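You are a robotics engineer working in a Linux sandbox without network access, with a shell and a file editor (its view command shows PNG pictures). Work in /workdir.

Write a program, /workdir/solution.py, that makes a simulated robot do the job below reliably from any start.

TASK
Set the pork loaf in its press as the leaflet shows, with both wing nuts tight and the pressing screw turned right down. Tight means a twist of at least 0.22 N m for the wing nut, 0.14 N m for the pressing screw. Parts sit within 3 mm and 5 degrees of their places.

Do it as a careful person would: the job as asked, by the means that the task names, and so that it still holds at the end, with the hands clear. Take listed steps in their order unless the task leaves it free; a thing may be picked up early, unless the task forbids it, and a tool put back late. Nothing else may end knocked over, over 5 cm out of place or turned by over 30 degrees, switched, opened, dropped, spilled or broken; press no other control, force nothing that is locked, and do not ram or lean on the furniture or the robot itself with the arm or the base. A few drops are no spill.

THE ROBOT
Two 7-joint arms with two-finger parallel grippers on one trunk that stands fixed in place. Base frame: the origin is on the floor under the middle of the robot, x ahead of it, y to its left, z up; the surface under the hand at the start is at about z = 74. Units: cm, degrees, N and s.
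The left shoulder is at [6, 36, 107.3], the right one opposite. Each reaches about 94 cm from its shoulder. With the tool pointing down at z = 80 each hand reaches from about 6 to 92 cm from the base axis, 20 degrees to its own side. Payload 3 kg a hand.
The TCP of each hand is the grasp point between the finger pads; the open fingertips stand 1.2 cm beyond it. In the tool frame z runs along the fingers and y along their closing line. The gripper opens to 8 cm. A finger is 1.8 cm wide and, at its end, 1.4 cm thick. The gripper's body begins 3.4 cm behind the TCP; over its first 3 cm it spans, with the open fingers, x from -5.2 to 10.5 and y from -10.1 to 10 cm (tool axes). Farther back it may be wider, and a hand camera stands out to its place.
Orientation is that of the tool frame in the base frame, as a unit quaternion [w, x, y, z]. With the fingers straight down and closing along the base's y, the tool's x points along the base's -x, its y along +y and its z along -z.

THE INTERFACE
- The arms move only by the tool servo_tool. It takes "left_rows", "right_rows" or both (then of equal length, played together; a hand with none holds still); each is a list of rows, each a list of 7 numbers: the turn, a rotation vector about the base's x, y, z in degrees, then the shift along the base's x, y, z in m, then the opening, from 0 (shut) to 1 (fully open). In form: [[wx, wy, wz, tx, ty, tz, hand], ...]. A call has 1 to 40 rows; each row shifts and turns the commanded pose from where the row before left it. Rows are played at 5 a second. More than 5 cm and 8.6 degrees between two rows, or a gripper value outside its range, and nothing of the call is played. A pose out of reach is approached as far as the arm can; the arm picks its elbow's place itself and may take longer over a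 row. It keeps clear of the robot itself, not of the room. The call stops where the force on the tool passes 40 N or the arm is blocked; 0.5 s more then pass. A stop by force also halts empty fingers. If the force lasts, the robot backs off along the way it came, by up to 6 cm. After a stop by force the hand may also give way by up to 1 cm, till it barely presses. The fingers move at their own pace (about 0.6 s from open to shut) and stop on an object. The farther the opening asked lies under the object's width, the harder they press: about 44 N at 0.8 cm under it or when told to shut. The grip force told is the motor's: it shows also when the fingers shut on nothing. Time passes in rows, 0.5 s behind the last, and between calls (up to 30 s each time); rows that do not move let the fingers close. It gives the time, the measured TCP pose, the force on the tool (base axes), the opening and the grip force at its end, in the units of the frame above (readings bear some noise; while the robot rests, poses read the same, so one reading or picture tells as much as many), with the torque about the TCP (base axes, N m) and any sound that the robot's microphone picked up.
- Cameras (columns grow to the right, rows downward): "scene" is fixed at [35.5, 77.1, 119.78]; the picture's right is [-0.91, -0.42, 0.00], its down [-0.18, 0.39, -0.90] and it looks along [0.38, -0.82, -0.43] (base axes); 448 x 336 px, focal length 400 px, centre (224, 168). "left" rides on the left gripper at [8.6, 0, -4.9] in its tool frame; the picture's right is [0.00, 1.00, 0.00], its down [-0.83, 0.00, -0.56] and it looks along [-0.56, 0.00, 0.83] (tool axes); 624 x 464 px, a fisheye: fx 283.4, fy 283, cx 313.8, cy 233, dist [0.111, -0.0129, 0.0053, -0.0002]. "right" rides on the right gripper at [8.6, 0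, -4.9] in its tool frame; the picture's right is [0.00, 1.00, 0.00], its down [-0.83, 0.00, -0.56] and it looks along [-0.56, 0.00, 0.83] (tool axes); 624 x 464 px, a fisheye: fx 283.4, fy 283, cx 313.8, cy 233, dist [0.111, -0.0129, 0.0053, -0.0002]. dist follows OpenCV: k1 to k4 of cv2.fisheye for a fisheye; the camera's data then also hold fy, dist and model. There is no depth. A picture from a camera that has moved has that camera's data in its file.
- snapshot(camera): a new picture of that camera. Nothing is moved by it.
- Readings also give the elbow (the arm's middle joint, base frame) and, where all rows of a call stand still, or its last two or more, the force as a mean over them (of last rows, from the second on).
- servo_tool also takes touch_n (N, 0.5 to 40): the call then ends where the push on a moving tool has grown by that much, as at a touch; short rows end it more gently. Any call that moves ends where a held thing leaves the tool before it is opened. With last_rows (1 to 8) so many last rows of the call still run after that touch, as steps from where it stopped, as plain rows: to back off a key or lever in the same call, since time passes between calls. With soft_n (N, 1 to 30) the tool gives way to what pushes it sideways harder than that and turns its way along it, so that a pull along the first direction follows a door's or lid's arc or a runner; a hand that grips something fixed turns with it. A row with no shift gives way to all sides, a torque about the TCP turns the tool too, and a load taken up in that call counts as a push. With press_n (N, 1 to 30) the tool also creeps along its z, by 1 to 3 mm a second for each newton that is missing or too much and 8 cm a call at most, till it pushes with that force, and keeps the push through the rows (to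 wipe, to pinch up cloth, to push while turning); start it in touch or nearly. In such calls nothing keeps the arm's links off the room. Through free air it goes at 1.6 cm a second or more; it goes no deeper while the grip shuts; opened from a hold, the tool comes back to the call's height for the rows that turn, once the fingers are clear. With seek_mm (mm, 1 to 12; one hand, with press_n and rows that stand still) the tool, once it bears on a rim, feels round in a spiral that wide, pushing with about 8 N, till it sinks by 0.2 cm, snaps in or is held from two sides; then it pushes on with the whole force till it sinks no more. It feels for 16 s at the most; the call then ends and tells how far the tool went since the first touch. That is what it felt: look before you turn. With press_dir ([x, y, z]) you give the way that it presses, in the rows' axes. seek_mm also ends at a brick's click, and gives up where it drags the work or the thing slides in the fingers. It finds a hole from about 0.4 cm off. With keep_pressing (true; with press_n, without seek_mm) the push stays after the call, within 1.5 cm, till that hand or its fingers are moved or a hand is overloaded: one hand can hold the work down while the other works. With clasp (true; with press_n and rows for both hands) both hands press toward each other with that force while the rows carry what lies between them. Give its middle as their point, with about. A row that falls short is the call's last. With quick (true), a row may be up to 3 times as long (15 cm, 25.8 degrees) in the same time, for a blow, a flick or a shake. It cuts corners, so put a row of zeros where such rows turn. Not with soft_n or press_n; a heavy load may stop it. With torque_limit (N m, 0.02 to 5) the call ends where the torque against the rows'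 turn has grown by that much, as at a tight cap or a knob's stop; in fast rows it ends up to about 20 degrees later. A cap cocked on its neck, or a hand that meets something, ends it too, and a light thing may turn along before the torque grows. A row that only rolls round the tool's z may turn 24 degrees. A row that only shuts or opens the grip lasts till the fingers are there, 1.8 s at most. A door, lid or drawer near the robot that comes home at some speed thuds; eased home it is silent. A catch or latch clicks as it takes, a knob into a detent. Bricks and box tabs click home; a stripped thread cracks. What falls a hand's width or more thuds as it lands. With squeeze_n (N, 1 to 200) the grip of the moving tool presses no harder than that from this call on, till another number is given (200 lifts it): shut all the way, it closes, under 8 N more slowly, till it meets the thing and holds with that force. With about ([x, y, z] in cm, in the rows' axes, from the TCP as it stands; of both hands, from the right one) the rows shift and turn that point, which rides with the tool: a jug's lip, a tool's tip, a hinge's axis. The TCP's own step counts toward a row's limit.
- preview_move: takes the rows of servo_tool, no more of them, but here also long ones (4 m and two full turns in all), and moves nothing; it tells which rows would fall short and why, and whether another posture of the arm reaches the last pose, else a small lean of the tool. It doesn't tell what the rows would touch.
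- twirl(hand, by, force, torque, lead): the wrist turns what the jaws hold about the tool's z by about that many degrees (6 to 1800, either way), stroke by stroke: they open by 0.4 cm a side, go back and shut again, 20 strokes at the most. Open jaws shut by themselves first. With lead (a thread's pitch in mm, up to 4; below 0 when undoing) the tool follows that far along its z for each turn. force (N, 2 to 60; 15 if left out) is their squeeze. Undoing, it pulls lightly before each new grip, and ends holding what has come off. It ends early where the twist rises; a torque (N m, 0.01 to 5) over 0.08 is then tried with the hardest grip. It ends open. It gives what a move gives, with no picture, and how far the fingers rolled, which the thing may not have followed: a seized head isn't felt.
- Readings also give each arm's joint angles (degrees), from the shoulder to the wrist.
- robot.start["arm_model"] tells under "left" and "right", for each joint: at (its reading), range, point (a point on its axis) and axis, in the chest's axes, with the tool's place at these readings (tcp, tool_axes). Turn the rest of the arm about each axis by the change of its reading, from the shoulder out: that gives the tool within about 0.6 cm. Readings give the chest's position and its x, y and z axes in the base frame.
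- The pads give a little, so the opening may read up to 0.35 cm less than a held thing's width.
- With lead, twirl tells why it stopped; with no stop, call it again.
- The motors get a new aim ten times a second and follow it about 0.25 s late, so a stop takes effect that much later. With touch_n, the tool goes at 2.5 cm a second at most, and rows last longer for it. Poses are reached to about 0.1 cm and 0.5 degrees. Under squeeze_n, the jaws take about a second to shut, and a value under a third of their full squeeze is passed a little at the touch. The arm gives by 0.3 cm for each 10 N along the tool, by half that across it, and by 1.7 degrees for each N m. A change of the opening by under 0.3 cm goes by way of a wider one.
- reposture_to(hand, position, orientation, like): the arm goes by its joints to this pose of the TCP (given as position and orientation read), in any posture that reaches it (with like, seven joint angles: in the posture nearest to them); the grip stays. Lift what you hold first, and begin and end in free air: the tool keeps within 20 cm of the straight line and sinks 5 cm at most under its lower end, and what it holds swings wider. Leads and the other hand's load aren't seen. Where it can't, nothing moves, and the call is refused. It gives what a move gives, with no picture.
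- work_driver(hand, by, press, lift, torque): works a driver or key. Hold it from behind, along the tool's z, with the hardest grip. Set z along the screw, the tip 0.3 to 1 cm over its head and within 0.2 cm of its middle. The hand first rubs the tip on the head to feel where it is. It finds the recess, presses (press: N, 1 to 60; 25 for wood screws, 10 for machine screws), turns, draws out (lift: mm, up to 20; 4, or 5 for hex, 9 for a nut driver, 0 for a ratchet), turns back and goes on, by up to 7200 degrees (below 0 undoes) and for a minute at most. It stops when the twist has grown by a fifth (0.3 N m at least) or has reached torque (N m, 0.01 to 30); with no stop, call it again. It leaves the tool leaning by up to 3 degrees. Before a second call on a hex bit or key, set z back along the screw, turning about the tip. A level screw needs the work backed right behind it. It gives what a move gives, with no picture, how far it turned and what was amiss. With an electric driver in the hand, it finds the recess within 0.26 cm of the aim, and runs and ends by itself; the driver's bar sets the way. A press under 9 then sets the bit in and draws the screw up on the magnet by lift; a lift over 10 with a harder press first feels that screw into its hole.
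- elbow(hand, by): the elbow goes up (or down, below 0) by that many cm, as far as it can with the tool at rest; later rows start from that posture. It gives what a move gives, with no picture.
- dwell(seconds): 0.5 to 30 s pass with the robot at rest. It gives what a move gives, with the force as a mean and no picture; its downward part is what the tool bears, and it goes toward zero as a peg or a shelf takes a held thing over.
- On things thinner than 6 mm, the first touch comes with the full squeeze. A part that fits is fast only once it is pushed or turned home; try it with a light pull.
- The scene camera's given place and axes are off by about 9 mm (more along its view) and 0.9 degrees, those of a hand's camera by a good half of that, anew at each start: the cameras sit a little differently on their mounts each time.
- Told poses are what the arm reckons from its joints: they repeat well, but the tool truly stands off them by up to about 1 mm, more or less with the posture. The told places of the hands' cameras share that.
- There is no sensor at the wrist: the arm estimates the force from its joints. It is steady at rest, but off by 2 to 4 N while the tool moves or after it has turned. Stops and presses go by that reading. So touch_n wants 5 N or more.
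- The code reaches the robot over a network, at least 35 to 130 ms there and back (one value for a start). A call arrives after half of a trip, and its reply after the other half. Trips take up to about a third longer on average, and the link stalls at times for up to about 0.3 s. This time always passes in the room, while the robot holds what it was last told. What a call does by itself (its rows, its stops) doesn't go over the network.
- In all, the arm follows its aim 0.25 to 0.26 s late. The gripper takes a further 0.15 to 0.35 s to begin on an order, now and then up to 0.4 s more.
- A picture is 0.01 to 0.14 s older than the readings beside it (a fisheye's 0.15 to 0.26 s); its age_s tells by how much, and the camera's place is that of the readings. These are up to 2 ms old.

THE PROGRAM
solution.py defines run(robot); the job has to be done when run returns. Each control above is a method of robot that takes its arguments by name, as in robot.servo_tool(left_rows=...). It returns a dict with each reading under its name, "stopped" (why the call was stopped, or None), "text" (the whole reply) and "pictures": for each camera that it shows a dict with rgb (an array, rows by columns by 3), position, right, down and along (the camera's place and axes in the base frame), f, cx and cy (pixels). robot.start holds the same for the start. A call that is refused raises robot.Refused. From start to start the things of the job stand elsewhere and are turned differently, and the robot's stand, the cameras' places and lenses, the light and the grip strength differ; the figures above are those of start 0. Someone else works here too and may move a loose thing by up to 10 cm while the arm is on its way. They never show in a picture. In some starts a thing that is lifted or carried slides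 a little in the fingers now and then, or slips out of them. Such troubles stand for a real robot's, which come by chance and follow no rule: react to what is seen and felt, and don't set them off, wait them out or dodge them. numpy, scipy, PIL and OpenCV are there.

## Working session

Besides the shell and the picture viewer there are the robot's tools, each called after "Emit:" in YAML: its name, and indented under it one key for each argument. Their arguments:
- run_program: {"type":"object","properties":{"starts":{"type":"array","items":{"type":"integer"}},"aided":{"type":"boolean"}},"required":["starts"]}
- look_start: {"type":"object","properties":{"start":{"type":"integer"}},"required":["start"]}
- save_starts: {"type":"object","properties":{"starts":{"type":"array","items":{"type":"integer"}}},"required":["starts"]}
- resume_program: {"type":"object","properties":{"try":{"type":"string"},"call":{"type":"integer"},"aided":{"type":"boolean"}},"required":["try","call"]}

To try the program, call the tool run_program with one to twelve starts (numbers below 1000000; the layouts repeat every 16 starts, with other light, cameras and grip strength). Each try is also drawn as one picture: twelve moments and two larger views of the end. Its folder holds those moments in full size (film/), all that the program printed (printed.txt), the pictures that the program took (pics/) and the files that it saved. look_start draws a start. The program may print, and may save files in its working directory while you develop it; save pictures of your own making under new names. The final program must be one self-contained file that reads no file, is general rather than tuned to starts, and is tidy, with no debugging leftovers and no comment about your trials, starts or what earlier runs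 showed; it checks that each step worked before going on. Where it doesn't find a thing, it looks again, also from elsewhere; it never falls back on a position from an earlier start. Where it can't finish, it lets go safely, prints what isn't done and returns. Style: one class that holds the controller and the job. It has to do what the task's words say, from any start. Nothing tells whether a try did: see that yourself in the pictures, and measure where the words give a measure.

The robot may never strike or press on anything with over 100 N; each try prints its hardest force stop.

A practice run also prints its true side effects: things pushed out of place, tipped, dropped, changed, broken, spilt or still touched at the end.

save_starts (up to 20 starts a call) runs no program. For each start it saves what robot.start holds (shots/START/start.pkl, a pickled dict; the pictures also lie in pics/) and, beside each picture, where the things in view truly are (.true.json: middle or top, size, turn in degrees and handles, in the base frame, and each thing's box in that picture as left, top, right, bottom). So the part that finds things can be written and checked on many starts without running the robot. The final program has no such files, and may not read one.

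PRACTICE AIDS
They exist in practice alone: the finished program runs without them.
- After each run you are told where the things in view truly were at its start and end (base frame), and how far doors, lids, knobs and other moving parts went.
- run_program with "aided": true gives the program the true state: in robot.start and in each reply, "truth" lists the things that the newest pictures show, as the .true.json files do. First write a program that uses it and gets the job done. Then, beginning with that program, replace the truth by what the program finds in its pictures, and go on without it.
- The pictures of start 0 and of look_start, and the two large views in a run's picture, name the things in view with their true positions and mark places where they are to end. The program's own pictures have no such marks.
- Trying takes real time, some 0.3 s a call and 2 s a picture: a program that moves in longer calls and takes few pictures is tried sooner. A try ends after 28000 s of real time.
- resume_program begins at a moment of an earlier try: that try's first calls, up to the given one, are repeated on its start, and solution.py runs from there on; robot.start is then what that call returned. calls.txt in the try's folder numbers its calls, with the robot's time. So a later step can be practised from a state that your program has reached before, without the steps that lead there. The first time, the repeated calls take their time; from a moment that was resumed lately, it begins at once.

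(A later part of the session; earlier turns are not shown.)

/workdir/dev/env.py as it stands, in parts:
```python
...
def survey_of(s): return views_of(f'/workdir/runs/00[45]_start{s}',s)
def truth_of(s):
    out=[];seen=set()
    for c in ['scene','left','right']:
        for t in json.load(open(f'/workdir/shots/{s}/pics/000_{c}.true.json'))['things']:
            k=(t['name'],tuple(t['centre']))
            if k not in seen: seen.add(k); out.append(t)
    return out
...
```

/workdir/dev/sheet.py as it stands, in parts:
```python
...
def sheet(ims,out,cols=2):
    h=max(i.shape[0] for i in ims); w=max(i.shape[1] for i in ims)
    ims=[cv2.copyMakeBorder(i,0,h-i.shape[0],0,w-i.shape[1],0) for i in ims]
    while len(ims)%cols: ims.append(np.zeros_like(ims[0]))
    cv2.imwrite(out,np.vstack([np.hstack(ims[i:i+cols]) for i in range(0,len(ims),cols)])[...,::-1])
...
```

```bash
cd /workdir && cat src/00_head.py src/10_shapes.py src/15_parts.py src/20_vision.py
```

```text
"""Sets a wrapped pork loaf in its screw press, with two arms and their hand cameras.

Lengths are in cm, angles in degrees, forces in N. Poses are 4 x 4 matrices in the base frame.
"""
import functools
import itertools
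from types import SimpleNamespace as Record

import cv2
import numpy as np
from scipy import ndimage
from scipy.linalg import block_diag
from scipy.optimize import least_squares
from scipy.spatial import ConvexHull
from scipy.spatial.transform import Rotation

TRUST = 0.3                     # weight of one edge point against what is expected of a pose


# ---------------------------------------------------------------- poses

def pose(position=(0, 0, 0), rotation=None):
    matrix = np.eye(4)
    matrix[:3, 3] = position
    if rotation is not None:
        matrix[:3, :3] = rotation
    return matrix


def spin(vector):
    """Rotation matrix of a rotation vector in degrees."""
    return Rotation.from_rotvec(np.array(vector, float), degrees=True).as_matrix()


def about_x(angle):
    return spin([angle, 0, 0])


def about_y(angle):
    return spin([0, angle, 0])


def about_z(angle):
    return spin([0, 0, angle])


def turn_of(rotation):
    """Rotation vector of a rotation matrix, in degrees."""
    return Rotation.from_matrix(rotation).as_rotvec(degrees=True)


def unit(vectors):
    vectors = np.asarray(vectors, float)
    return vectors / (np.linalg.norm(vectors, axis=-1, keepdims=True) + 1e-12)


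def carried(frame, points):
    return np.asarray(points) @ frame[:3, :3].T + frame[:3, 3]


def inverse(frame):
    return pose(-frame[:3, :3].T @ frame[:3, 3], frame[:3, :3].T)


def shifted(frame, by):
    return pose(frame[:3, 3] + by, frame[:3, :3])


def angle_between(a, b):
    return float(np.degrees(np.arccos(np.clip(unit(a) @ unit(b), -1, 1))))


def swing(a, b):
    """The least rotation that takes direction a to direction b."""
    axis = np.cross(a, b)
    if np.linalg.norm(axis) < 1e-9:
        axis = np.cross(a, [0.6, 0.8, 0.1])
    return spin(unit(axis) * angle_between(a, b))


def heading(vector):
    return float(np.degrees(np.arctan2(vector[1], vector[0])))


# ---------------------------------------------------------------- shapes

def box(x, y, z):
    """Corners of a box; a single number is a half width."""
    spans = [(-s, s) if np.isscalar(s) else s for s in (x, y, z)]
    return np.array(list(itertools.product(*spans)), float)


def circle(radius, z, x=0.0, y=0.0, count=32):
    angles = (np.arange(count) + 0.5) * 2 * np.pi / count
    return np.column_stack([x + radius * np.cos(angles), y + radius * np.sin(angles),
                            np.full(count, z)])


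def turned(profile, x=0.0, y=0.0, count=32):
    """Corners of a body of revolution with a profile of (radius, height) pairs."""
    return np.vstack([circle(radius, z, x, y, count) for radius, z in profile])


def rounded(x, y, z, radius):
    ball = unit([d for d in itertools.product((-1, 0, 1), repeat=3) if any(d)])
    core = box(x - radius, y - radius, (z[0] + radius, z[1] - radius))
    return (core[:, None] + radius * ball).reshape(-1, 3)


def hull_edges(corners):
    """Face planes of a convex solid, and its edges as (start, end, normal, normal)."""
    hull = ConvexHull(corners)
    edges = []
    for face, neighbours in enumerate(hull.neighbors):
        for corner, other in enumerate(neighbours):
            normals = hull.equations[[face, other], :3]
            if face < other and normals[0] @ normals[1] < 0.9999:
                ends = corners[np.delete(hull.simplices[face], corner)]
                edges.append(np.vstack([ends, normals]))
    return np.unique(hull.equations.round(6), axis=0), edges


def shape(solids, holes=(), spacing=0.25):
    """A union of convex solids with points along its edges, for fitting to pictures.

    holes are the rims of round holes: (radius, x, y, z, +1 or -1 for the side they face).
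    """
    planes, edges = [], []
    for corners in solids:
        faces, lines = hull_edges(corners)
        planes.append(faces)
        edges += lines
    for radius, x, y, z, side in holes:
        rim = circle(radius, z, x, y, max(16, int(radius * 16)))
        edges += [np.array([a, b, [0, 0, side], [0, 0, side]])
                  for a, b in zip(rim, np.roll(rim, 1, 0))]
    samples, lengths = [], []
    for a, b, first, second in edges:
        length = np.linalg.norm(b - a)
        count = max(1, round(length / spacing))
        for step in (np.arange(count) + 0.5) / count:
            samples.append([a + step * (b - a), (b - a) / length, first, second])
            lengths.append(length / count)
    points, tangents, first, second = np.array(samples).transpose(1, 0, 2)
    agreement = (first * second).sum(1)
    corners = np.vstack(solids)
    middle = (corners.min(0) + corners.max(0)) / 2
    return Record(planes=planes, points=points, tangents=tangents, first=first, second=second,
                  sharp=(agreement < 0.5) | (agreement > 0.9999), lengths=np.array(lengths),
                  corners=corners, middle=middle,
                  radius=np.linalg.norm(corners - middle, axis=1).max())


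def hidden(body, points, eye):
    """Which points the body hides from the eye, all in the body's frame."""
    covered = np.zeros(len(points), bool)
    sights = eye - points
    for planes in body.planes:
        height = points @ planes[:, :3].T + planes[:, 3] + 0.02
        slope = sights @ planes[:, :3].T
        crossing = -height / np.where(np.abs(slope) < 1e-9, 1e-9, slope)
        enter = np.where(slope < 0, crossing, 0).max(1)
        leave = np.where(slope >= 0, crossing, 1).min(1)
        covered |= enter < leave
    return covered


def gap_to(body, points):
    """About how far the points are outside the body, in its frame."""
    return np.min([(points @ planes[:, :3].T + planes[:, 3]).max(-1) for planes in body.planes], 0)


@functools.cache
def hand_shape(width):
    """What the gripper hides from its own camera, in the tool frame."""
    solids = [box(2.6, 10.2, (-10, -3.2))]
    for side in (-1, 1):
        inner = width / 2 - 0.2
        finger = [box(1.05, (inner, inner + 1.8), (-0.9, 1.15)),
                  np.vstack([box(1.1, (inner + 0.5, inner + 1.8), (-0.9, -0.8)),
                             box(1.3, (inner + 0.5, inner + 3.2), (-3.4, -2.2))])]
        solids += [corners * [1, side, 1] for corners in finger]
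    return shape(solids, spacing=2.0)


# ---------------------------------------------------------------- pictures

def make_view(picture, hand, tool, width):
    """A fisheye picture with its camera, its colours and its map of colour gradients."""
    axes = Rotation.from_matrix([picture["right"], picture["down"], picture["along"]]).as_matrix()
    rgb = np.asarray(picture["rgb"])
    smooth = cv2.GaussianBlur(rgb.astype(np.float32), (0, 0), 0.7)
    smooth *= 110 / max(20.0, np.median(smooth[60:-120, 100:-100]))
    dx = cv2.Scharr(smooth, -1, 1, 0, scale=1 / 32)
    dy = cv2.Scharr(smooth, -1, 0, 1, scale=1 / 32)
    tensor = np.dstack([(dx * dx).mean(2), (dx * dy).mean(2), (dy * dy).mean(2)])
    noise = np.sqrt(np.percentile((tensor[..., 0] + tensor[..., 2])[60:-120, 100:-100], 30))
    eye = np.array(picture["position"], float)
    return Record(hand=hand, rgb=rgb, colour=smooth, tensor=tensor, noise=noise, tool=tool,
                  width=width, told_eye=eye, told_axes=axes, eye=eye, axes=axes,
                  focal=np.array([picture["f"], picture["fy"]]),
                  centre=np.array([picture["cx"], picture["cy"]]),
                  bend=np.array([1, *picture["dist"]])[::-1])


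def correct_view(view, error):
    """Apply a camera's mounting error: a shift and a turn in the camera's axes."""
    view.eye = view.told_eye + error[:3] @ view.told_axes
    view.axes = spin(error[3:]) @ view.told_axes


def project(view, points):
    """Pixels of points, and whether they fall inside the picture."""
    local = (points - view.eye) @ view.axes.T
    off_axis = np.hypot(local[..., 0], local[..., 1]) + 1e-9
    angle = np.arctan2(off_axis, local[..., 2])
    scale = angle * np.polyval(view.bend, angle * angle) / off_axis
    pixels = local[..., :2] * scale[..., None] * view.focal + view.centre
    rows, columns = view.rgb.shape[:2]
    inside = ((angle < 1.05) & (pixels[..., 0] > 4) & (pixels[..., 0] < columns - 5)
              & (pixels[..., 1] > 4) & (pixels[..., 1] < rows - 5))
    return pixels, inside


def sight_lines(view, pixels):
    """Unit directions of pixels in the camera's axes."""
    flat = (pixels - view.centre) / view.focal
    radius = np.linalg.norm(flat, axis=-1, keepdims=True) + 1e-9
    angles = np.linspace(0, 1.5, 600)
    angle = np.interp(radius, angles * np.polyval(view.bend, angles ** 2), angles)
    return np.concatenate([flat * np.sin(angle) / radius, np.cos(angle)], -1)


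def sample(image, pixels, how=cv2.INTER_LINEAR):
    return cv2.remap(image, pixels.astype(np.float32), None, how, borderMode=cv2.BORDER_REPLICATE)


def outline(body, frame, view, others=(), limit=260):
    """The body's edge points that the view can see: places, pixels and normals in the picture."""
    eye = carried(inverse(frame), view.eye)
    sights = eye - body.points
    first, second = (body.first * sights).sum(1) > 0, (body.second * sights).sum(1) > 0
    chosen = np.flatnonzero((first != second) | (body.sharp & first))
    points = carried(frame, body.points[chosen])
    pixels, seen = project(view, points)
    steps = project(view, points + 0.05 * body.tangents[chosen] @ frame[:3, :3].T)[0] - pixels
    spans = np.linalg.norm(steps, axis=1) / 0.05 * body.lengths[chosen]
    seen &= ~hidden(body, body.points[chosen], eye)
    for other, place in [(hand_shape(round(view.width, 1)), view.tool), *others]:
        back = inverse(place)
        seen[seen] = ~hidden(other, carried(back, points[seen]), carried(back, view.eye))
    covered = np.cumsum(spans * seen)
    if len(covered) == 0 or covered[-1] < 20:
        return np.zeros((0, 3)), np.zeros((0, 2)), np.zeros((0, 2))
    count = int(min(limit, covered[-1] / 2))
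    picks = np.unique(np.searchsorted(covered, (np.arange(count) + 0.5) * covered[-1] / count))
    return points[picks], pixels[picks], unit(steps[picks, ::-1] * [1, -1])


def edge_profiles(view, pixels, normals, offsets):
    """Gradient across each point's edge along its normal, and how much of an edge that is (0-1)."""
    tensor = sample(view.tensor, pixels[:, None] + offsets[:, None] * normals[:, None],
                    cv2.INTER_CUBIC)
    nx, ny = normals[:, :1], normals[:, 1:]
    across = tensor[..., 0] * nx * nx + 2 * tensor[..., 1] * nx * ny + tensor[..., 2] * ny * ny
    along = tensor[..., 0] + tensor[..., 2] - across
    clean = np.maximum(across - 3 * np.maximum(along, 0), 0)
    return np.sqrt(np.maximum(across, 0)), clean / (clean + (1.5 + 1.5 * view.noise) ** 2)


def edge_peaks(view, pixels, normals, reach, count=6):
    """The strongest edges near each point along its normal: their offsets and weights."""
    offsets = np.arange(-reach, reach + 0.1, 0.5)
    slope, weight = edge_profiles(view, pixels, normals, offsets)
    before, here, after = slope[:, :-2], slope[:, 1:-1], slope[:, 2:]
    weight = weight[:, 1:-1] * ((here > before) & (here >= after))
    bias = 0.25 * (after - before) / np.maximum(2 * here - before - after, 1e-6)
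    best = np.argsort(-weight, 1)[:, :count]
    return (np.take_along_axis(offsets[1:-1] + np.clip(bias, -0.3, 0.3), best, 1),
            np.take_along_axis(weight, best, 1))


def nudged(frame, pivot, step):
    """The frame shifted by step[:3] and turned by step[3:] degrees about the pivot."""
    turn = spin(step[3:])
    return pose(pivot + step[:3] + turn @ (frame[:3, 3] - pivot), turn @ frame[:3, :3])


def edge_terms(body, frame, views, others, pivot, reach):
    """For all seen edge points: how a small move shifts them, and the edges found near them."""
    terms = []
    for index, view in enumerate(views):
        points, pixels, normals = outline(body, frame, view, others)
        if len(points):
            rates = np.column_stack([((project(view, points + 0.01 * axis)[0] - pixels)
                                      * normals).sum(1) / 0.01 for axis in np.eye(3)])
            rates = np.hstack([rates, np.radians(np.cross(points - pivot, rates))])
            terms.append((rates, *edge_peaks(view, pixels, normals, reach),
                          np.full(len(points), index)))
    return [np.concatenate(column) for column in zip(*terms)]


def best_move(rates, offsets, weights, spread, reach):
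    """The move within the spread that lays most points on edges, by narrowing random search."""
    random = np.random.default_rng(0)
    keep = random.permutation(len(rates))[:350]
    rates, offsets, weights = rates[keep] @ spread, offsets[keep], weights[keep]
    grid = np.arange(-reach - 2, reach + 2.1, 0.5)
    rows = np.arange(len(rates)) * len(grid)
    moves = random.normal(size=(1500, spread.shape[1]))
    moves[0] = 0
    for blur, jitter in ((2.0, 0.4), (1.5, 0.2), (1.0, 0.1), (0.8, 0.05), (0.8, 0.0)):
        closeness = np.exp(-0.5 * ((grid[:, None] - offsets[:, None]) / blur) ** 2)
        table = (weights[:, None] * closeness).max(2).ravel()
        cells = np.clip((moves @ rates.T - grid[0]) * 2 + 0.5, 0, len(grid) - 1).astype(int)
        merit = table[cells + rows].mean(1) - 0.004 * (moves ** 2).sum(1)
        elite = moves[np.argsort(-merit)[:30]]
        children = np.repeat(elite, 20, 0)
        moves = np.vstack([elite, children + jitter * random.normal(size=children.shape)])
    return spread @ elite[0]


def fit(body, frame, views, spread, others=(), pivot=None):
    """Fit a body's pose to the edges in the views.

    spread is a 6 x n matrix whose columns are the likely moves (cm and degrees, about the
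    pivot). Gives the pose, the share of its edges that is seen, and that share in each view.
    """
    pivot = carried(frame, body.middle) if pivot is None else pivot
    start, move = frame, np.zeros(spread.shape[1])
    terms = edge_terms(body, frame, views, others, pivot, 3)
    if not terms:
        return Record(frame=frame, score=0.0, shares=np.full(len(views), np.nan))
    sway = np.percentile(np.linalg.norm(terms[0] @ spread, axis=1), 80)
    if sway > 1.2:
        reach = int(min(2.5 * sway + 2, 24))
        terms = edge_terms(body, frame, views, others, pivot, reach)
        move = np.linalg.pinv(spread) @ best_move(*terms[:3], spread, reach)
    for blur in (1.5, 1.0, 0.7):
        frame = nudged(start, pivot, spread @ move)
        terms = edge_terms(body, frame, views, others, pivot + (spread @ move)[:3], 4)
        if not terms:
            return Record(frame=frame, score=0.0, shares=np.full(len(views), np.nan))
        rates, offsets, weights, owners = terms
        rates, step = rates @ spread, np.zeros_like(move)
        for _ in range(6):
            near = weights * np.exp(-0.5 * ((offsets - (rates @ step)[:, None]) / blur) ** 2)
            pull = near / (near.sum(1, keepdims=True) + 0.2) * TRUST / blur ** 2
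            step = np.linalg.solve((rates.T * pull.sum(1)) @ rates + np.eye(len(move)),
                                   rates.T @ (pull * offsets).sum(1) - move)
        move = move + step
    support = (weights * np.exp(-0.5 * (offsets - (rates @ step)[:, None]) ** 2)).max(1)
    shares = np.array([support[owners == index].mean() if np.any(owners == index) else np.nan
                       for index in range(len(views))])
    return Record(frame=nudged(start, pivot, spread @ move), score=support.mean(), shares=shares)


def leeway(shift, turn, axes=None):
    """Spread for fit: likely shifts (cm) and turns (degrees) along the given axes."""
    axes = np.eye(3) if axes is None else axes
    return block_diag(axes * np.maximum(shift, 1e-3), axes * np.maximum(turn, 1e-3))
```

```bash
cd /workdir && cat dev/env.py dev/sheet.py dev/base.py dev/meas.py dev/cal0.py; cat solution.py
```

```text
import sys,glob,pickle,json,time; sys.path.insert(0,'/workdir/dev')
from sheet import *
np.set_printoptions(linewidth=200,suppress=True,precision=2)
for f in sorted(glob.glob('/workdir/src/[0-4]*.py')): exec(compile(open(f).read(),f,'exec'))
CAL=pickle.load(open('/workdir/dev/cal.pkl','rb'))
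RC=np.array([[0,1,0],[-.8272,0,-.5619],[-.5619,0,.8272]])
def views_of(path,s):
    out=[]
    for sh in pickle.load(open(glob.glob(path)[0]+'/shots.pkl','rb')):
        h=sh['cam']; p=sh['pic']
        R=Rotation.from_matrix(np.array([p['right'],p['down'],p['along']]).T@RC).as_matrix()
        v=make_view(p,h,pose(p['position']-R@[8.6,0,-4.9],R),sh['read'][h+'_gripper_width']); v.tag=sh['tag']
        correct_view(v,CAL[s][:6] if h=='left' else CAL[s][6:12]); out.append(v)
    return out
def survey_of(s): return views_of(f'/workdir/runs/00[45]_start{s}',s)
def truth_of(s):
    out=[];seen=set()
    for c in ['scene','left','right']:
        for t in json.load(open(f'/workdir/shots/{s}/pics/000_{c}.true.json'))['things']:
            k=(t['name'],tuple(t['centre']))
            if k not in seen: seen.add(k); out.append(t)
    return out
def overlay(body,frame,v,size=300,others=(),margin=1.25):
    P,px,n=outline(body,frame,v,others,limit=400)
    if len(px)==0: return np.zeros((size,size,3),np.uint8)
    c=(px.min(0)+px.max(0))/2; r=(px.max(0)-px.min(0)).max()/2*margin+4; k=size/2/r
    im=cv2.warpAffine(v.rgb,np.array([[k,0,size/2-k*c[0]],[0,k,size/2-k*c[1]]]),(size,size),flags=cv2.INTER_CUBIC)
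    for q in (px-c)*k+size/2: cv2.circle(im,(int(q[0]*16),int(q[1]*16)),12,(0,255,255),-1,cv2.LINE_AA,4)
    return im
def ortho(v,frame,w,h,k=100,cx=0,cy=0,grid=True):
    X,Y=np.meshgrid(cx+np.arange(-w/2,w/2,1/k),cy-np.arange(-h/2,h/2,1/k))
    im=sample(v.rgb,project(v,carried(frame,np.stack([X,Y,0*X],-1)))[0],cv2.INTER_CUBIC)
    if grid:
        m=((abs(X-np.round(X/grid)*grid)<.5/k+1e-6)|(abs(Y-np.round(Y/grid)*grid)<.5/k+1e-6)); im[m]=im[m]//2+np.array([0,127,127],np.uint8)
    return im
import pickle,cv2,numpy as np,sys
def sheet(ims,out,cols=2):
    h=max(i.shape[0] for i in ims); w=max(i.shape[1] for i in ims)
    ims=[cv2.copyMakeBorder(i,0,h-i.shape[0],0,w-i.shape[1],0) for i in ims]
    while len(ims)%cols: ims.append(np.zeros_like(ims[0]))
    cv2.imwrite(out,np.vstack([np.hstack(ims[i:i+cols]) for i in range(0,len(ims),cols)])[...,::-1])
def up(im,k): return cv2.resize(im,None,fx=k,fy=k,interpolation=cv2.INTER_CUBIC)
import numpy as np, pickle, time
from scipy.spatial.transform import Rotation as Rot
def Rq(q): return Rot.from_quat([q[1],q[2],q[3],q[0]]).as_matrix()
def rz(a): return Rot.from_euler('z',a,degrees=True).as_matrix()
def ry(a): return Rot.from_euler('y',a,degrees=True).as_matrix()
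def rx(a): return Rot.from_euler('x',a,degrees=True).as_matrix()
DOWN=np.diag([-1.,1,-1])
class B:
    def __init__(s,robot):
        s.r=robot; s.last=robot.start; s.g={h:min(1,robot.start[h+'_gripper_width']/8) for h in('left','right')}; s.shots=[]
    def pose(s,h): return np.array(s.last[h+'_position']),Rq(s.last[h+'_orientation'])
    def rows(s,h,p,R=None,g=None,step=4.5,ang=8):
        p0,R0=s.pose(h)
        if R is None: R=R0
        if g is not None: s.g[h]=g
        w=Rot.from_matrix(R@R0.T).as_rotvec(degrees=True); d=np.array(p)-p0
        n=max(1,int(np.ceil(max(np.linalg.norm(d)/step,np.linalg.norm(w)/ang))))
        return [list(w/n)+list(d/n/100)+[s.g[h]]]*n
    def go(s,h,p,R=None,g=None,step=4.5,ang=8,hold=0,**k):
        rows=s.rows(h,p,R,g,step,ang)+[[0]*6+[s.g[h]]]*hold
        for i in range(0,len(rows),40):
            t=time.time()
            s.last=s.r.servo_tool(**{h+'_rows':rows[i:i+40]},**k)
            if s.last['stopped'] or np.linalg.norm(np.array(p)-s.last[h+'_position'])>0.5 or k: print('go',h,np.round(p,2),'->',s.last[h+'_position'],'F',s.last[h+'_wrist_force'],'w',s.last[h+'_gripper_width'],s.last['stopped'],'t',s.last['t'])
            if s.last['stopped']: break
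        return s.last
    def snap(s,c,tag=''):
        t=time.time()
        r=s.r.snapshot(camera=c)
        s.shots.append(dict(tag=tag,cam=c,pic=r['pictures'][c],truth=r.get('truth'),read={k:v for k,v in s.last.items() if k not in('pictures','truth')}))
        return r
    def save(s): pickle.dump(s.shots,open('shots.pkl','wb'))
    def look(s,h,target,dist,az,el,tag=''):
        # camera looks at target from azimuth az (heading of view), el degrees below horizontal
        R=rz(az)@ry(el-56)@DOWN
        al=R@np.array([-.56,0,.83]); c=np.array(target)-dist*al
        s.go(h,c-R@np.array([8.6,0,-4.9]),R,hold=2)
        return s.snap(h,tag)
from env import *
def wing(p):
    w=np.array([[x,y,z] for x,z in [(.5,p['w0']),(.9,p['w0']),(p['wx'],p['w1']),(p['wx'],p['wz']),(p['w2'],p['wz']),(.5,p['w3'])] for y in(-p['wt'],p['wt'])])
    return [w,w*[-1,1,1]]
M=dict(
 foot=(dict(L=9.5,W=5,h=1.,ro=3.35,ri=3.,rh=1.6,rr=.4,rx=7.,top=16.),lambda p:shape([box(p['L'],p['W'],(0,p['h'])),turned([(p['ro'],p['h']),(p['ro'],p['rh'])])]+[turned([(p['rr'],p['h']),(p['rr'],p['top']-.1),(p['rr']-.1,p['top'])],x) for x in(-p['rx'],p['rx'])],[(p['ri'],0,0,p['rh'],1)])),
 mould=(dict(r=2.88,ri=2.6,h=9.),lambda p:shape([turned([(p['r'],0),(p['r'],p['h'])],count=48)],[(p['ri'],0,0,p['h'],1)])),
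 loaf=(dict(r=2.35,c=.5,h=7.8),lambda p:shape([turned([(p['r']-p['c'],0),(p['r']-.3*p['c'],.3*p['c']),(p['r'],p['c']),(p['r'],p['h']-p['c']),(p['r']-.3*p['c'],p['h']-.3*p['c']),(p['r']-p['c'],p['h'])])])),
 plunger=(dict(r=2.5,t=.4,rs=.9,h=3.),lambda p:shape([turned([(p['r'],0),(p['r'],p['t'])],count=48),turned([(p['rs'],p['t']),(p['rs'],p['h']-.1),(p['rs']-.1,p['h'])])])),
 tube=(dict(r=.9,ri=.45,h=12.),lambda p:shape([turned([(p['r'],0),(p['r'],p['h'])])],[(p['ri'],0,0,p['h'],1)])),
 bar=(dict(L=8.8,W=1.4,h=1.2,rx=7.,r=.45,rm=.55),lambda p:shape([box(p['L'],p['W'],(0,p['h']))],[(p['r'],p['rx'],0,p['h'],1),(p['r'],-p['rx'],0,p['h'],1),(p['rm'],0,0,p['h'],1)])),
 nut=(dict(r=.9,h=1.,ri=.4,w0=.3,wx=2.1,w1=1.5,wz=2.3,w2=1.5,w3=1.,wt=.22),lambda p:shape([turned([(p['r'],0),(p['r'],p['h'])])]+wing(p),[(p['ri'],0,0,p['h'],1)],.12)),
 screw=(dict(rs=.5,z1=2.2,rc=.9,z2=4.6,L=2.6,W=.65,h=6.,c=.3),lambda p:shape([turned([(p['rs']-.1,0),(p['rs'],.1),(p['rs'],p['z1'])]),turned([(p['rc'],p['z1']),(p['rc'],p['z2'])]),rounded(p['L'],p['W'],(p['z2'],p['h']),p['c'])],(),.15)))
NAME={'press foot':'foot','steel mould':'mould','wrapped pork loaf':'loaf','press plunger':'plunger','cross bar':'bar','spacer tube':'tube','wing nut':'nut','pressing screw':'screw'}
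if __name__=='__main__':
  data={s:survey_of(s)+(views_of('/workdir/runs/00[23]_start%d'%s,s) if s in(0,3) else []) for s in(0,3,12,2)}
  ims=[]
  for k,(p,make) in M.items():
    inst=[]
    for s,V in data.items():
        for t in truth_of(s):
            if NAME.get(t['name'])==k and t['tilt']==0:
                F=pose([*t['centre'][:2],t['foot_top_z'][0]],about_z(t['yaw']))
                vs=sorted([v for v in V if project(v,F[:3,3])[1] and v.tag!='end'],key=lambda v:np.linalg.norm(v.eye-F[:3,3]))[:5]
                inst.append([F,vs,F.copy()])
    p=dict(p); keys=list(p)
    for it in range(4):
        b=make(p); A=[];y=[];W=[]
        for I in inst: r=fit(b,I[0],I[1],leeway([.1,.1,.01],[.01,.01,1])); I[0]=r.frame; I.append(r.score)
        alt=[make({**p,q:p[q]+.02}) for q in keys]
        for F,vs,*_ in inst:
            for v in vs:
                P,px,n=outline(b,F,v)
                if not len(P): continue
                o,w=edge_peaks(v,px,n,4); w=w*np.exp(-.5*(o/(2 if it<2 else 1.2))**2); j=w.argmax(1); o=o[np.arange(len(o)),j]; w=w.max(1)
                L=carried(inverse(F),P); cols=[]
                from scipy.spatial import cKDTree
                i0=cKDTree(b.points).query(L)[1]
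                for a in alt:
                    f=lambda z:np.hstack([z.points,.3*(z.first+z.second)])
                    Q=a.points[cKDTree(f(a)).query(f(b)[i0])[1]]-L; T=b.tangents[i0]; Q-=T*(Q*T).sum(1,keepdims=True)
                    cols.append(((project(v,carried(F,L+Q))[0]-px)*n).sum(1)/.02)
                A.append(np.array(cols).T); y.append(o); W.append(w)
        A,y,W=np.vstack(A),np.concatenate(y),np.concatenate(W)
        d=np.linalg.solve((A.T*W)@A+np.eye(len(keys))*30,A.T@(W*y))
        p={q:p[q]+e for q,e in zip(keys,d)}
    print(k,{q:round(float(e),3) for q,e in p.items()},'score',np.array([I[-1] for I in inst]),'err',np.abs([I[0][:3,3]-I[2][:3,3] for I in inst]).max(0))
    I=min(inst,key=lambda I:np.linalg.norm(I[1][1].eye-I[0][:3,3]))
    ims+=[overlay(make(p),I[0],v,360) for v in I[1][:2]]
  sheet(ims,'v/a.png',4)
import sys; sys.path.insert(0,'dev')
import numpy; numpy.set_printoptions(linewidth=200,suppress=True)
from base import *
from sheet import *
import glob,json
from types import SimpleNamespace as NS
from scipy.optimize import least_squares
def load(s): return pickle.load(open(glob.glob(f'runs/00[45]_start{s}/shots.pkl')[0],'rb'))
def mk(sh):
    p=sh['pic']; M=np.array([p['right'],p['down'],p['along']]); M=Rot.from_matrix(M).as_matrix()
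    return NS(hand=sh['cam'],rgb=p['rgb'],C0=np.array(p['position']),M0=M,C=np.array(p['position']),M=M,K=np.array([[p['f'],0,p['cx']],[0,p['fy'],p['cy']],[0,0,1]]),D=np.array(p['dist']),read=sh['read'])
def proj(v,P):
    q=(P-v.C)@v.M.T; r=np.hypot(q[...,0],q[...,1])+1e-9; t=np.arctan2(r,q[...,2]); t2=t*t
    k=t*(1+t2*(v.D[0]+t2*(v.D[1]+t2*(v.D[2]+t2*v.D[3]))))/r
    return np.stack([v.K[0,0]*k*q[...,0]+v.K[0,2],v.K[1,1]*k*q[...,1]+v.K[1,2]],-1)
def rays(v,uv):
    x=(uv-v.K[:2,2])/np.diag(v.K)[:2]; r=np.linalg.norm(x,axis=-1)+1e-9
    t=np.linspace(0,1.5,600); t=np.interp(r,t*(1+t**2*(v.D[0]+t**2*(v.D[1]+t**2*(v.D[2]+t**2*v.D[3])))),t)
    return np.concatenate([x*(np.sin(t)/r)[...,None],np.cos(t)[...,None]],-1)
def apply(V,x):
    for v in V:
        e=x[:6] if v.hand=='left' else x[6:]
        v.C=v.C0+e[:3]@v.M0; v.M=Rot.from_rotvec(e[3:],degrees=True).as_matrix()@v.M0
def calib(V,mode=0):
    sift=cv2.SIFT_create(1500,contrastThreshold=0.015,enable_precise_upscale=True)
    F=[]
    for v in V:
        g=cv2.cvtColor(v.rgb,cv2.COLOR_RGB2GRAY); g=np.clip(g*(110/np.median(g)),0,255).astype(np.uint8)
        k,d=sift.detectAndCompute(g,None)
        uv=np.array([a.pt for a in k]); r=rays(v,uv); ok=r[:,2]>.5
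        d=np.sqrt(d/d.sum(1,keepdims=True))
        F.append((r[ok],d[ok]))
    I,J,A,Bq=[],[],[],[]
    for i in range(len(V)):
        for j in range(i):
            s=F[i][1]@F[j][1].T
            a=F[i][0]@V[i].M; b=F[j][0]@V[j].M; t=V[j].C-V[i].C
            if np.linalg.norm(t)<4: continue
            best=s.argmax(1); top=np.partition(s,-2,axis=1)[:,-2:]
            ok=((1-top[:,1])<.7*(1-top[:,0]))&(s.argmax(0)[best]==np.arange(len(best)))
            ii=np.flatnonzero(ok); jj=best[ii]; a=a[ii]; b=b[jj]
            n=np.cross(a,b); nn=(n*n).sum(1)+1e-9
            la=(np.cross(t,b)*n).sum(1)/nn; lb=(np.cross(t,a)*n).sum(1)/nn
            gap=np.abs(n@t)/np.sqrt(nn)
            ok=(la>15)&(lb>15)&(gap<1.5+.03*la)
            I+=[i]*ok.sum(); J+=[j]*ok.sum(); A.append(F[i][0][ii[ok]]); Bq.append(F[j][0][jj[ok]])
    I,J,A,Bq=np.array(I),np.array(J),np.vstack(A),np.vstack(Bq)
    def res(x):
        apply(V,x[:12]); M=np.array([v.M for v in V]); C=np.array([v.C for v in V])
        pr=[x[:12]/np.tile([.5]*3+[.5]*3,2)*.5]
        if len(x)>12:
            e=x[12:].reshape(-1,6); C=C+e[:,:3]; M=M@Rot.from_rotvec(e[:,3:],degrees=True).as_matrix(); pr.append((e/[.04,.04,.04,.05,.05,.05]).ravel()*.5)
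        a=np.einsum('ni,nij->nj',A,M[I]); b=np.einsum('ni,nij->nj',Bq,M[J]); t=C[J]-C[I]
        na=np.cross(t,b); nb=np.cross(t,a)
        r=283*(a*na).sum(1)/np.sqrt((na*na).sum(1)+(nb*nb).sum(1))
        r=np.sign(r)*sc*np.sqrt(np.log1p((r/sc)**2))
        return np.concatenate([r]+pr)
    x=np.zeros(12)
    for sc in (3,1,.5): x=least_squares(res,x).x
    if mode: x=least_squares(res,np.r_[x,np.zeros(6*len(V))],max_nfev=8).x
    r=res(x)[:len(I)]; apply(V,x[:12])
    return x,len(I),np.median(abs(r))
if __name__=='__main__':
    out={}; ims=[]
    for s in range(16):
        t=time.time(); V=[mk(a) for a in load(s)]; x,n,m=calib(V,1); x0,_,m0=calib([mk(a) for a in load(s)],0)
        print(s,n,'%.2f %.2f'%(m0,m),np.round(x[:12],2),'d',np.round(abs(x[:12]-x0).reshape(4,3).max(1),2),'%.1fs'%(time.time()-t)); out[s]=x
    pickle.dump(out,open('dev/cal.pkl','wb'))
import numpy as np, pickle, time
from scipy.spatial.transform import Rotation as Rot
def Rq(q): return Rot.from_quat([q[1],q[2],q[3],q[0]]).as_matrix()
def rz(a): return Rot.from_euler('z',a,degrees=True).as_matrix()
def ry(a): return Rot.from_euler('y',a,degrees=True).as_matrix()
def rx(a): return Rot.from_euler('x',a,degrees=True).as_matrix()
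DOWN=np.diag([-1.,1,-1])
class B:
    def __init__(s,robot):
        s.r=robot; s.last=robot.start; s.g={h:min(1,robot.start[h+'_gripper_width']/8) for h in('left','right')}; s.shots=[]
    def pose(s,h): return np.array(s.last[h+'_position']),Rq(s.last[h+'_orientation'])
    def rows(s,h,p,R=None,g=None,step=4.5,ang=8):
        p0,R0=s.pose(h)
        if R is None: R=R0
        if g is not None: s.g[h]=g
        w=Rot.from_matrix(R@R0.T).as_rotvec(degrees=True); d=np.array(p)-p0
        n=max(1,int(np.ceil(max(np.linalg.norm(d)/step,np.linalg.norm(w)/ang))))
        return [list(w/n)+list(d/n/100)+[s.g[h]]]*n
    def go(s,h,p,R=None,g=None,step=4.5,ang=8,hold=0,**k):
        rows=s.rows(h,p,R,g,step,ang)+[[0]*6+[s.g[h]]]*hold
        for i in range(0,len(rows),40):
            t=time.time()
            s.last=s.r.servo_tool(**{h+'_rows':rows[i:i+40]},**k)
            if s.last['stopped'] or np.linalg.norm(np.array(p)-s.last[h+'_position'])>0.5 or k: print('go',h,np.round(p,2),'->',s.last[h+'_position'],'F',s.last[h+'_wrist_force'],'w',s.last[h+'_gripper_width'],s.last['stopped'],'t',s.last['t'])
            if s.last['stopped']: break
        return s.last
    def snap(s,c,tag=''):
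        t=time.time()
        r=s.r.snapshot(camera=c)
        s.shots.append(dict(tag=tag,cam=c,pic=r['pictures'][c],truth=r.get('truth'),read={k:v for k,v in s.last.items() if k not in('pictures','truth')}))
        return r
    def save(s): pickle.dump(s.shots,open('shots.pkl','wb'))
    def look(s,h,target,dist,az,el,tag=''):
        # camera looks at target from azimuth az (heading of view), el degrees below horizontal
        R=rz(az)@ry(el-56)@DOWN
        al=R@np.array([-.56,0,.83]); c=np.array(target)-dist*al
        s.go(h,c-R@np.array([8.6,0,-4.9]),R,hold=2)
        return s.snap(h,tag)
def st(b,h,tag):
    r=b.last; p,R=b.pose(h)
    print(tag,'p',p.round(2),'rv',Rot.from_matrix(R@DOWN).as_rotvec(degrees=True).round(1),'F',r[h+'_wrist_force'],'T',r[h+'_wrist_torque'][2],'w',r[h+'_gripper_width'],r[h+'_grasp_force'],'t',r['t'],(r['stopped'] or '')[:90],{k:v for k,v in r.items() if 'sound' in k or 'heard' in k})
def rows(b,h,rs,tag,**k):
    b.last=b.r.servo_tool(**{h+'_rows':rs},**k); st(b,h,tag)
def run(robot):
    b=B(robot); h='right'
    b.go('left',[42,42,104],DOWN)
    b.go(h,[69.6,-34.1,84],rz(-64)@DOWN); st(b,h,'arr')
    Z=[0]*6
    rows(b,h,[Z+[1]],'zero'); rows(b,h,[Z+[1]],'zero')
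    for i in range(3): rows(b,h,[[0,0,0,.0003,0,0,1]],'+.03x')
    for i in range(3): rows(b,h,[[0,0,0,-.0003,0,0,1]],'-.03x')
    for i in range(2): rows(b,h,[[0,0,0,0,.001,0,1]],'+.1y')
    for i in range(2): rows(b,h,[[.3,0,0,0,-.001,0,1]],'-.1y+.3rx')
    r=robot.preview_move(right_rows=[[0,0,0,0,0,.1,1],[0,0,-90,0,0,0,1],[0,0,0,.3,0,0,1]]); print({k:v for k,v in r.items() if k!='truth'})
    r=robot.preview_move(right_rows=[[0,0,0,0,0,.1,1]]); print({k:v for k,v in r.items() if k!='truth'})
    R=rz(-64)@DOWN
    b.go(h,[69.6,-34.1,80],R,g=.75); b.go(h,[69.6,-34.1,76.6],R,step=1,hold=1); st(b,h,'at nut')
    rows(b,h,[Z+[0]],'close'); b.g[h]=0
    b.go(h,[69.6,-34.1,95],R); b.snap(h,'nut_in')
    R=rz(150)@DOWN
    b.go(h,[65,-20,95],rz(45)@DOWN)
    for i in range(3): b.go(h,[63.95,-8.19,92.6],R,hold=1); st(b,h,'hover')
    b.snap(h,'nut_hover')
    rows(b,h,[[0,0,0,0,0,-.001,0]]*20,'touch',touch_n=6)
    b.snap(h,'nut_touch')
    for i in range(6):
        rows(b,h,[[0,0,-15,0,0,0,0]]*12,'turn',press_n=5)
        rows(b,h,[Z+[.7]]*4+[[0,0,22.5,0,0,0,.7]]*8+[Z+[0]]*4,'back')
    b.snap(h,'nut_on')
    b.last=robot.twirl(hand=h,by=720,lead=1.25,torque=.3); st(b,h,'twirl'); print(b.last['text'][-700:])
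    b.snap(h,'nut_on2')
    b.g[h]=1; p,R=b.pose(h); b.go(h,p+[0,0,8],R)
    R=rz(45)@DOWN
    b.go(h,[63.6,-1.2,100],R); b.go(h,[63.6,-1.2,79],R,step=2); b.go(h,[63.6,-1.2,75.5],R,step=.2,touch_n=6)
    p,_=b.pose(h); b.go(h,p+[0,0,.1],R)
    rows(b,h,[Z+[0]],'close'); b.g[h]=0; b.snap(h,'ring')
    rows(b,h,[[0,0,1,.003,0,0,0]]*20,'drag')
    rows(b,h,[[0,0,1,.003,0,0,0]]*15,'drag')
    rows(b,h,[Z+[1]]*4,'open'); b.g[h]=1;  p,R=b.pose(h); b.go(h,p+[0,0,22],R); b.snap(h,'end')
    b.save()
```

```bash
cd /workdir && cat > /tmp/a.py <<'E'
import sys; sys.path.insert(0,'dev')
from env import *
V=survey_of(7)
sheet([v.rgb for v in V[:14]],'v/a.png',4)
im=cv2.imread('v/a.png'); cv2.imwrite('v/a.png',cv2.resize(im,None,fx=.75,fy=.75,interpolation=cv2.INTER_AREA))
for t in truth_of(7): print({k:v for k,v in t.items() if k not in('box',)})
E
python3 /tmp/a.py
```

```text
{'name': 'press foot', 'centre': [66.9, -7.5, 82.0], 'size': [19.0, 10.0, 16.0], 'yaw': 140.0, 'tilt': 0, 'foot_top_z': [74.0, 90.0]}
{'name': 'steel mould', 'centre': [88.2, 27.7, 79.0], 'size': [5.8, 5.7, 9.0], 'yaw': 82.0, 'tilt': 11, 'foot_top_z': [74.0, 84.0]}
{'name': 'wrapped pork loaf', 'centre': [74.0, 20.4, 78.7], 'size': [4.8, 4.8, 7.8], 'yaw': 86.0, 'tilt': 0, 'foot_top_z': [74.8, 82.6]}
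{'name': 'press plunger', 'centre': [86.6, -6.3, 75.5], 'size': [5.0, 5.0, 3.0], 'yaw': -153.0, 'tilt': 0, 'foot_top_z': [74.0, 77.0]}
{'name': 'cross bar', 'centre': [84.3, -45.6, 76.1], 'size': [17.6, 2.8, 1.2], 'yaw': -83.0, 'tilt': 2, 'foot_top_z': [75.2, 77.1]}
{'name': 'spacer tube', 'centre': [66.7, 13.0, 80.8], 'size': [1.8, 1.8, 12.0], 'yaw': -94.0, 'tilt': 0, 'foot_top_z': [74.8, 86.8]}
{'name': 'spacer tube', 'centre': [78.7, 12.2, 80.8], 'size': [1.8, 1.8, 12.0], 'yaw': -94.0, 'tilt': 0, 'foot_top_z': [74.8, 86.8]}
{'name': 'wing nut', 'centre': [75.9, -41.5, 75.9], 'size': [4.2, 1.8, 2.3], 'yaw': -109.0, 'tilt': 0, 'foot_top_z': [74.8, 77.1]}
{'name': 'wing nut', 'centre': [66.2, -49.1, 75.9], 'size': [4.2, 1.8, 2.3], 'yaw': 163.0, 'tilt': 0, 'foot_top_z': [74.8, 77.1]}
{'name': 'pressing screw', 'centre': [67.6, -24.8, 77.8], 'size': [5.2, 1.8, 6.0], 'yaw': -151.0, 'tilt': 0, 'foot_top_z': [74.8, 80.7]}
{'name': 'bamboo board', 'centre': [73.3, 23.1, 75.9], 'size': [33.0, 25.0, 3.8], 'yaw': -94.0, 'tilt': 0, 'foot_top_z': [74.0, 77.8]}
```

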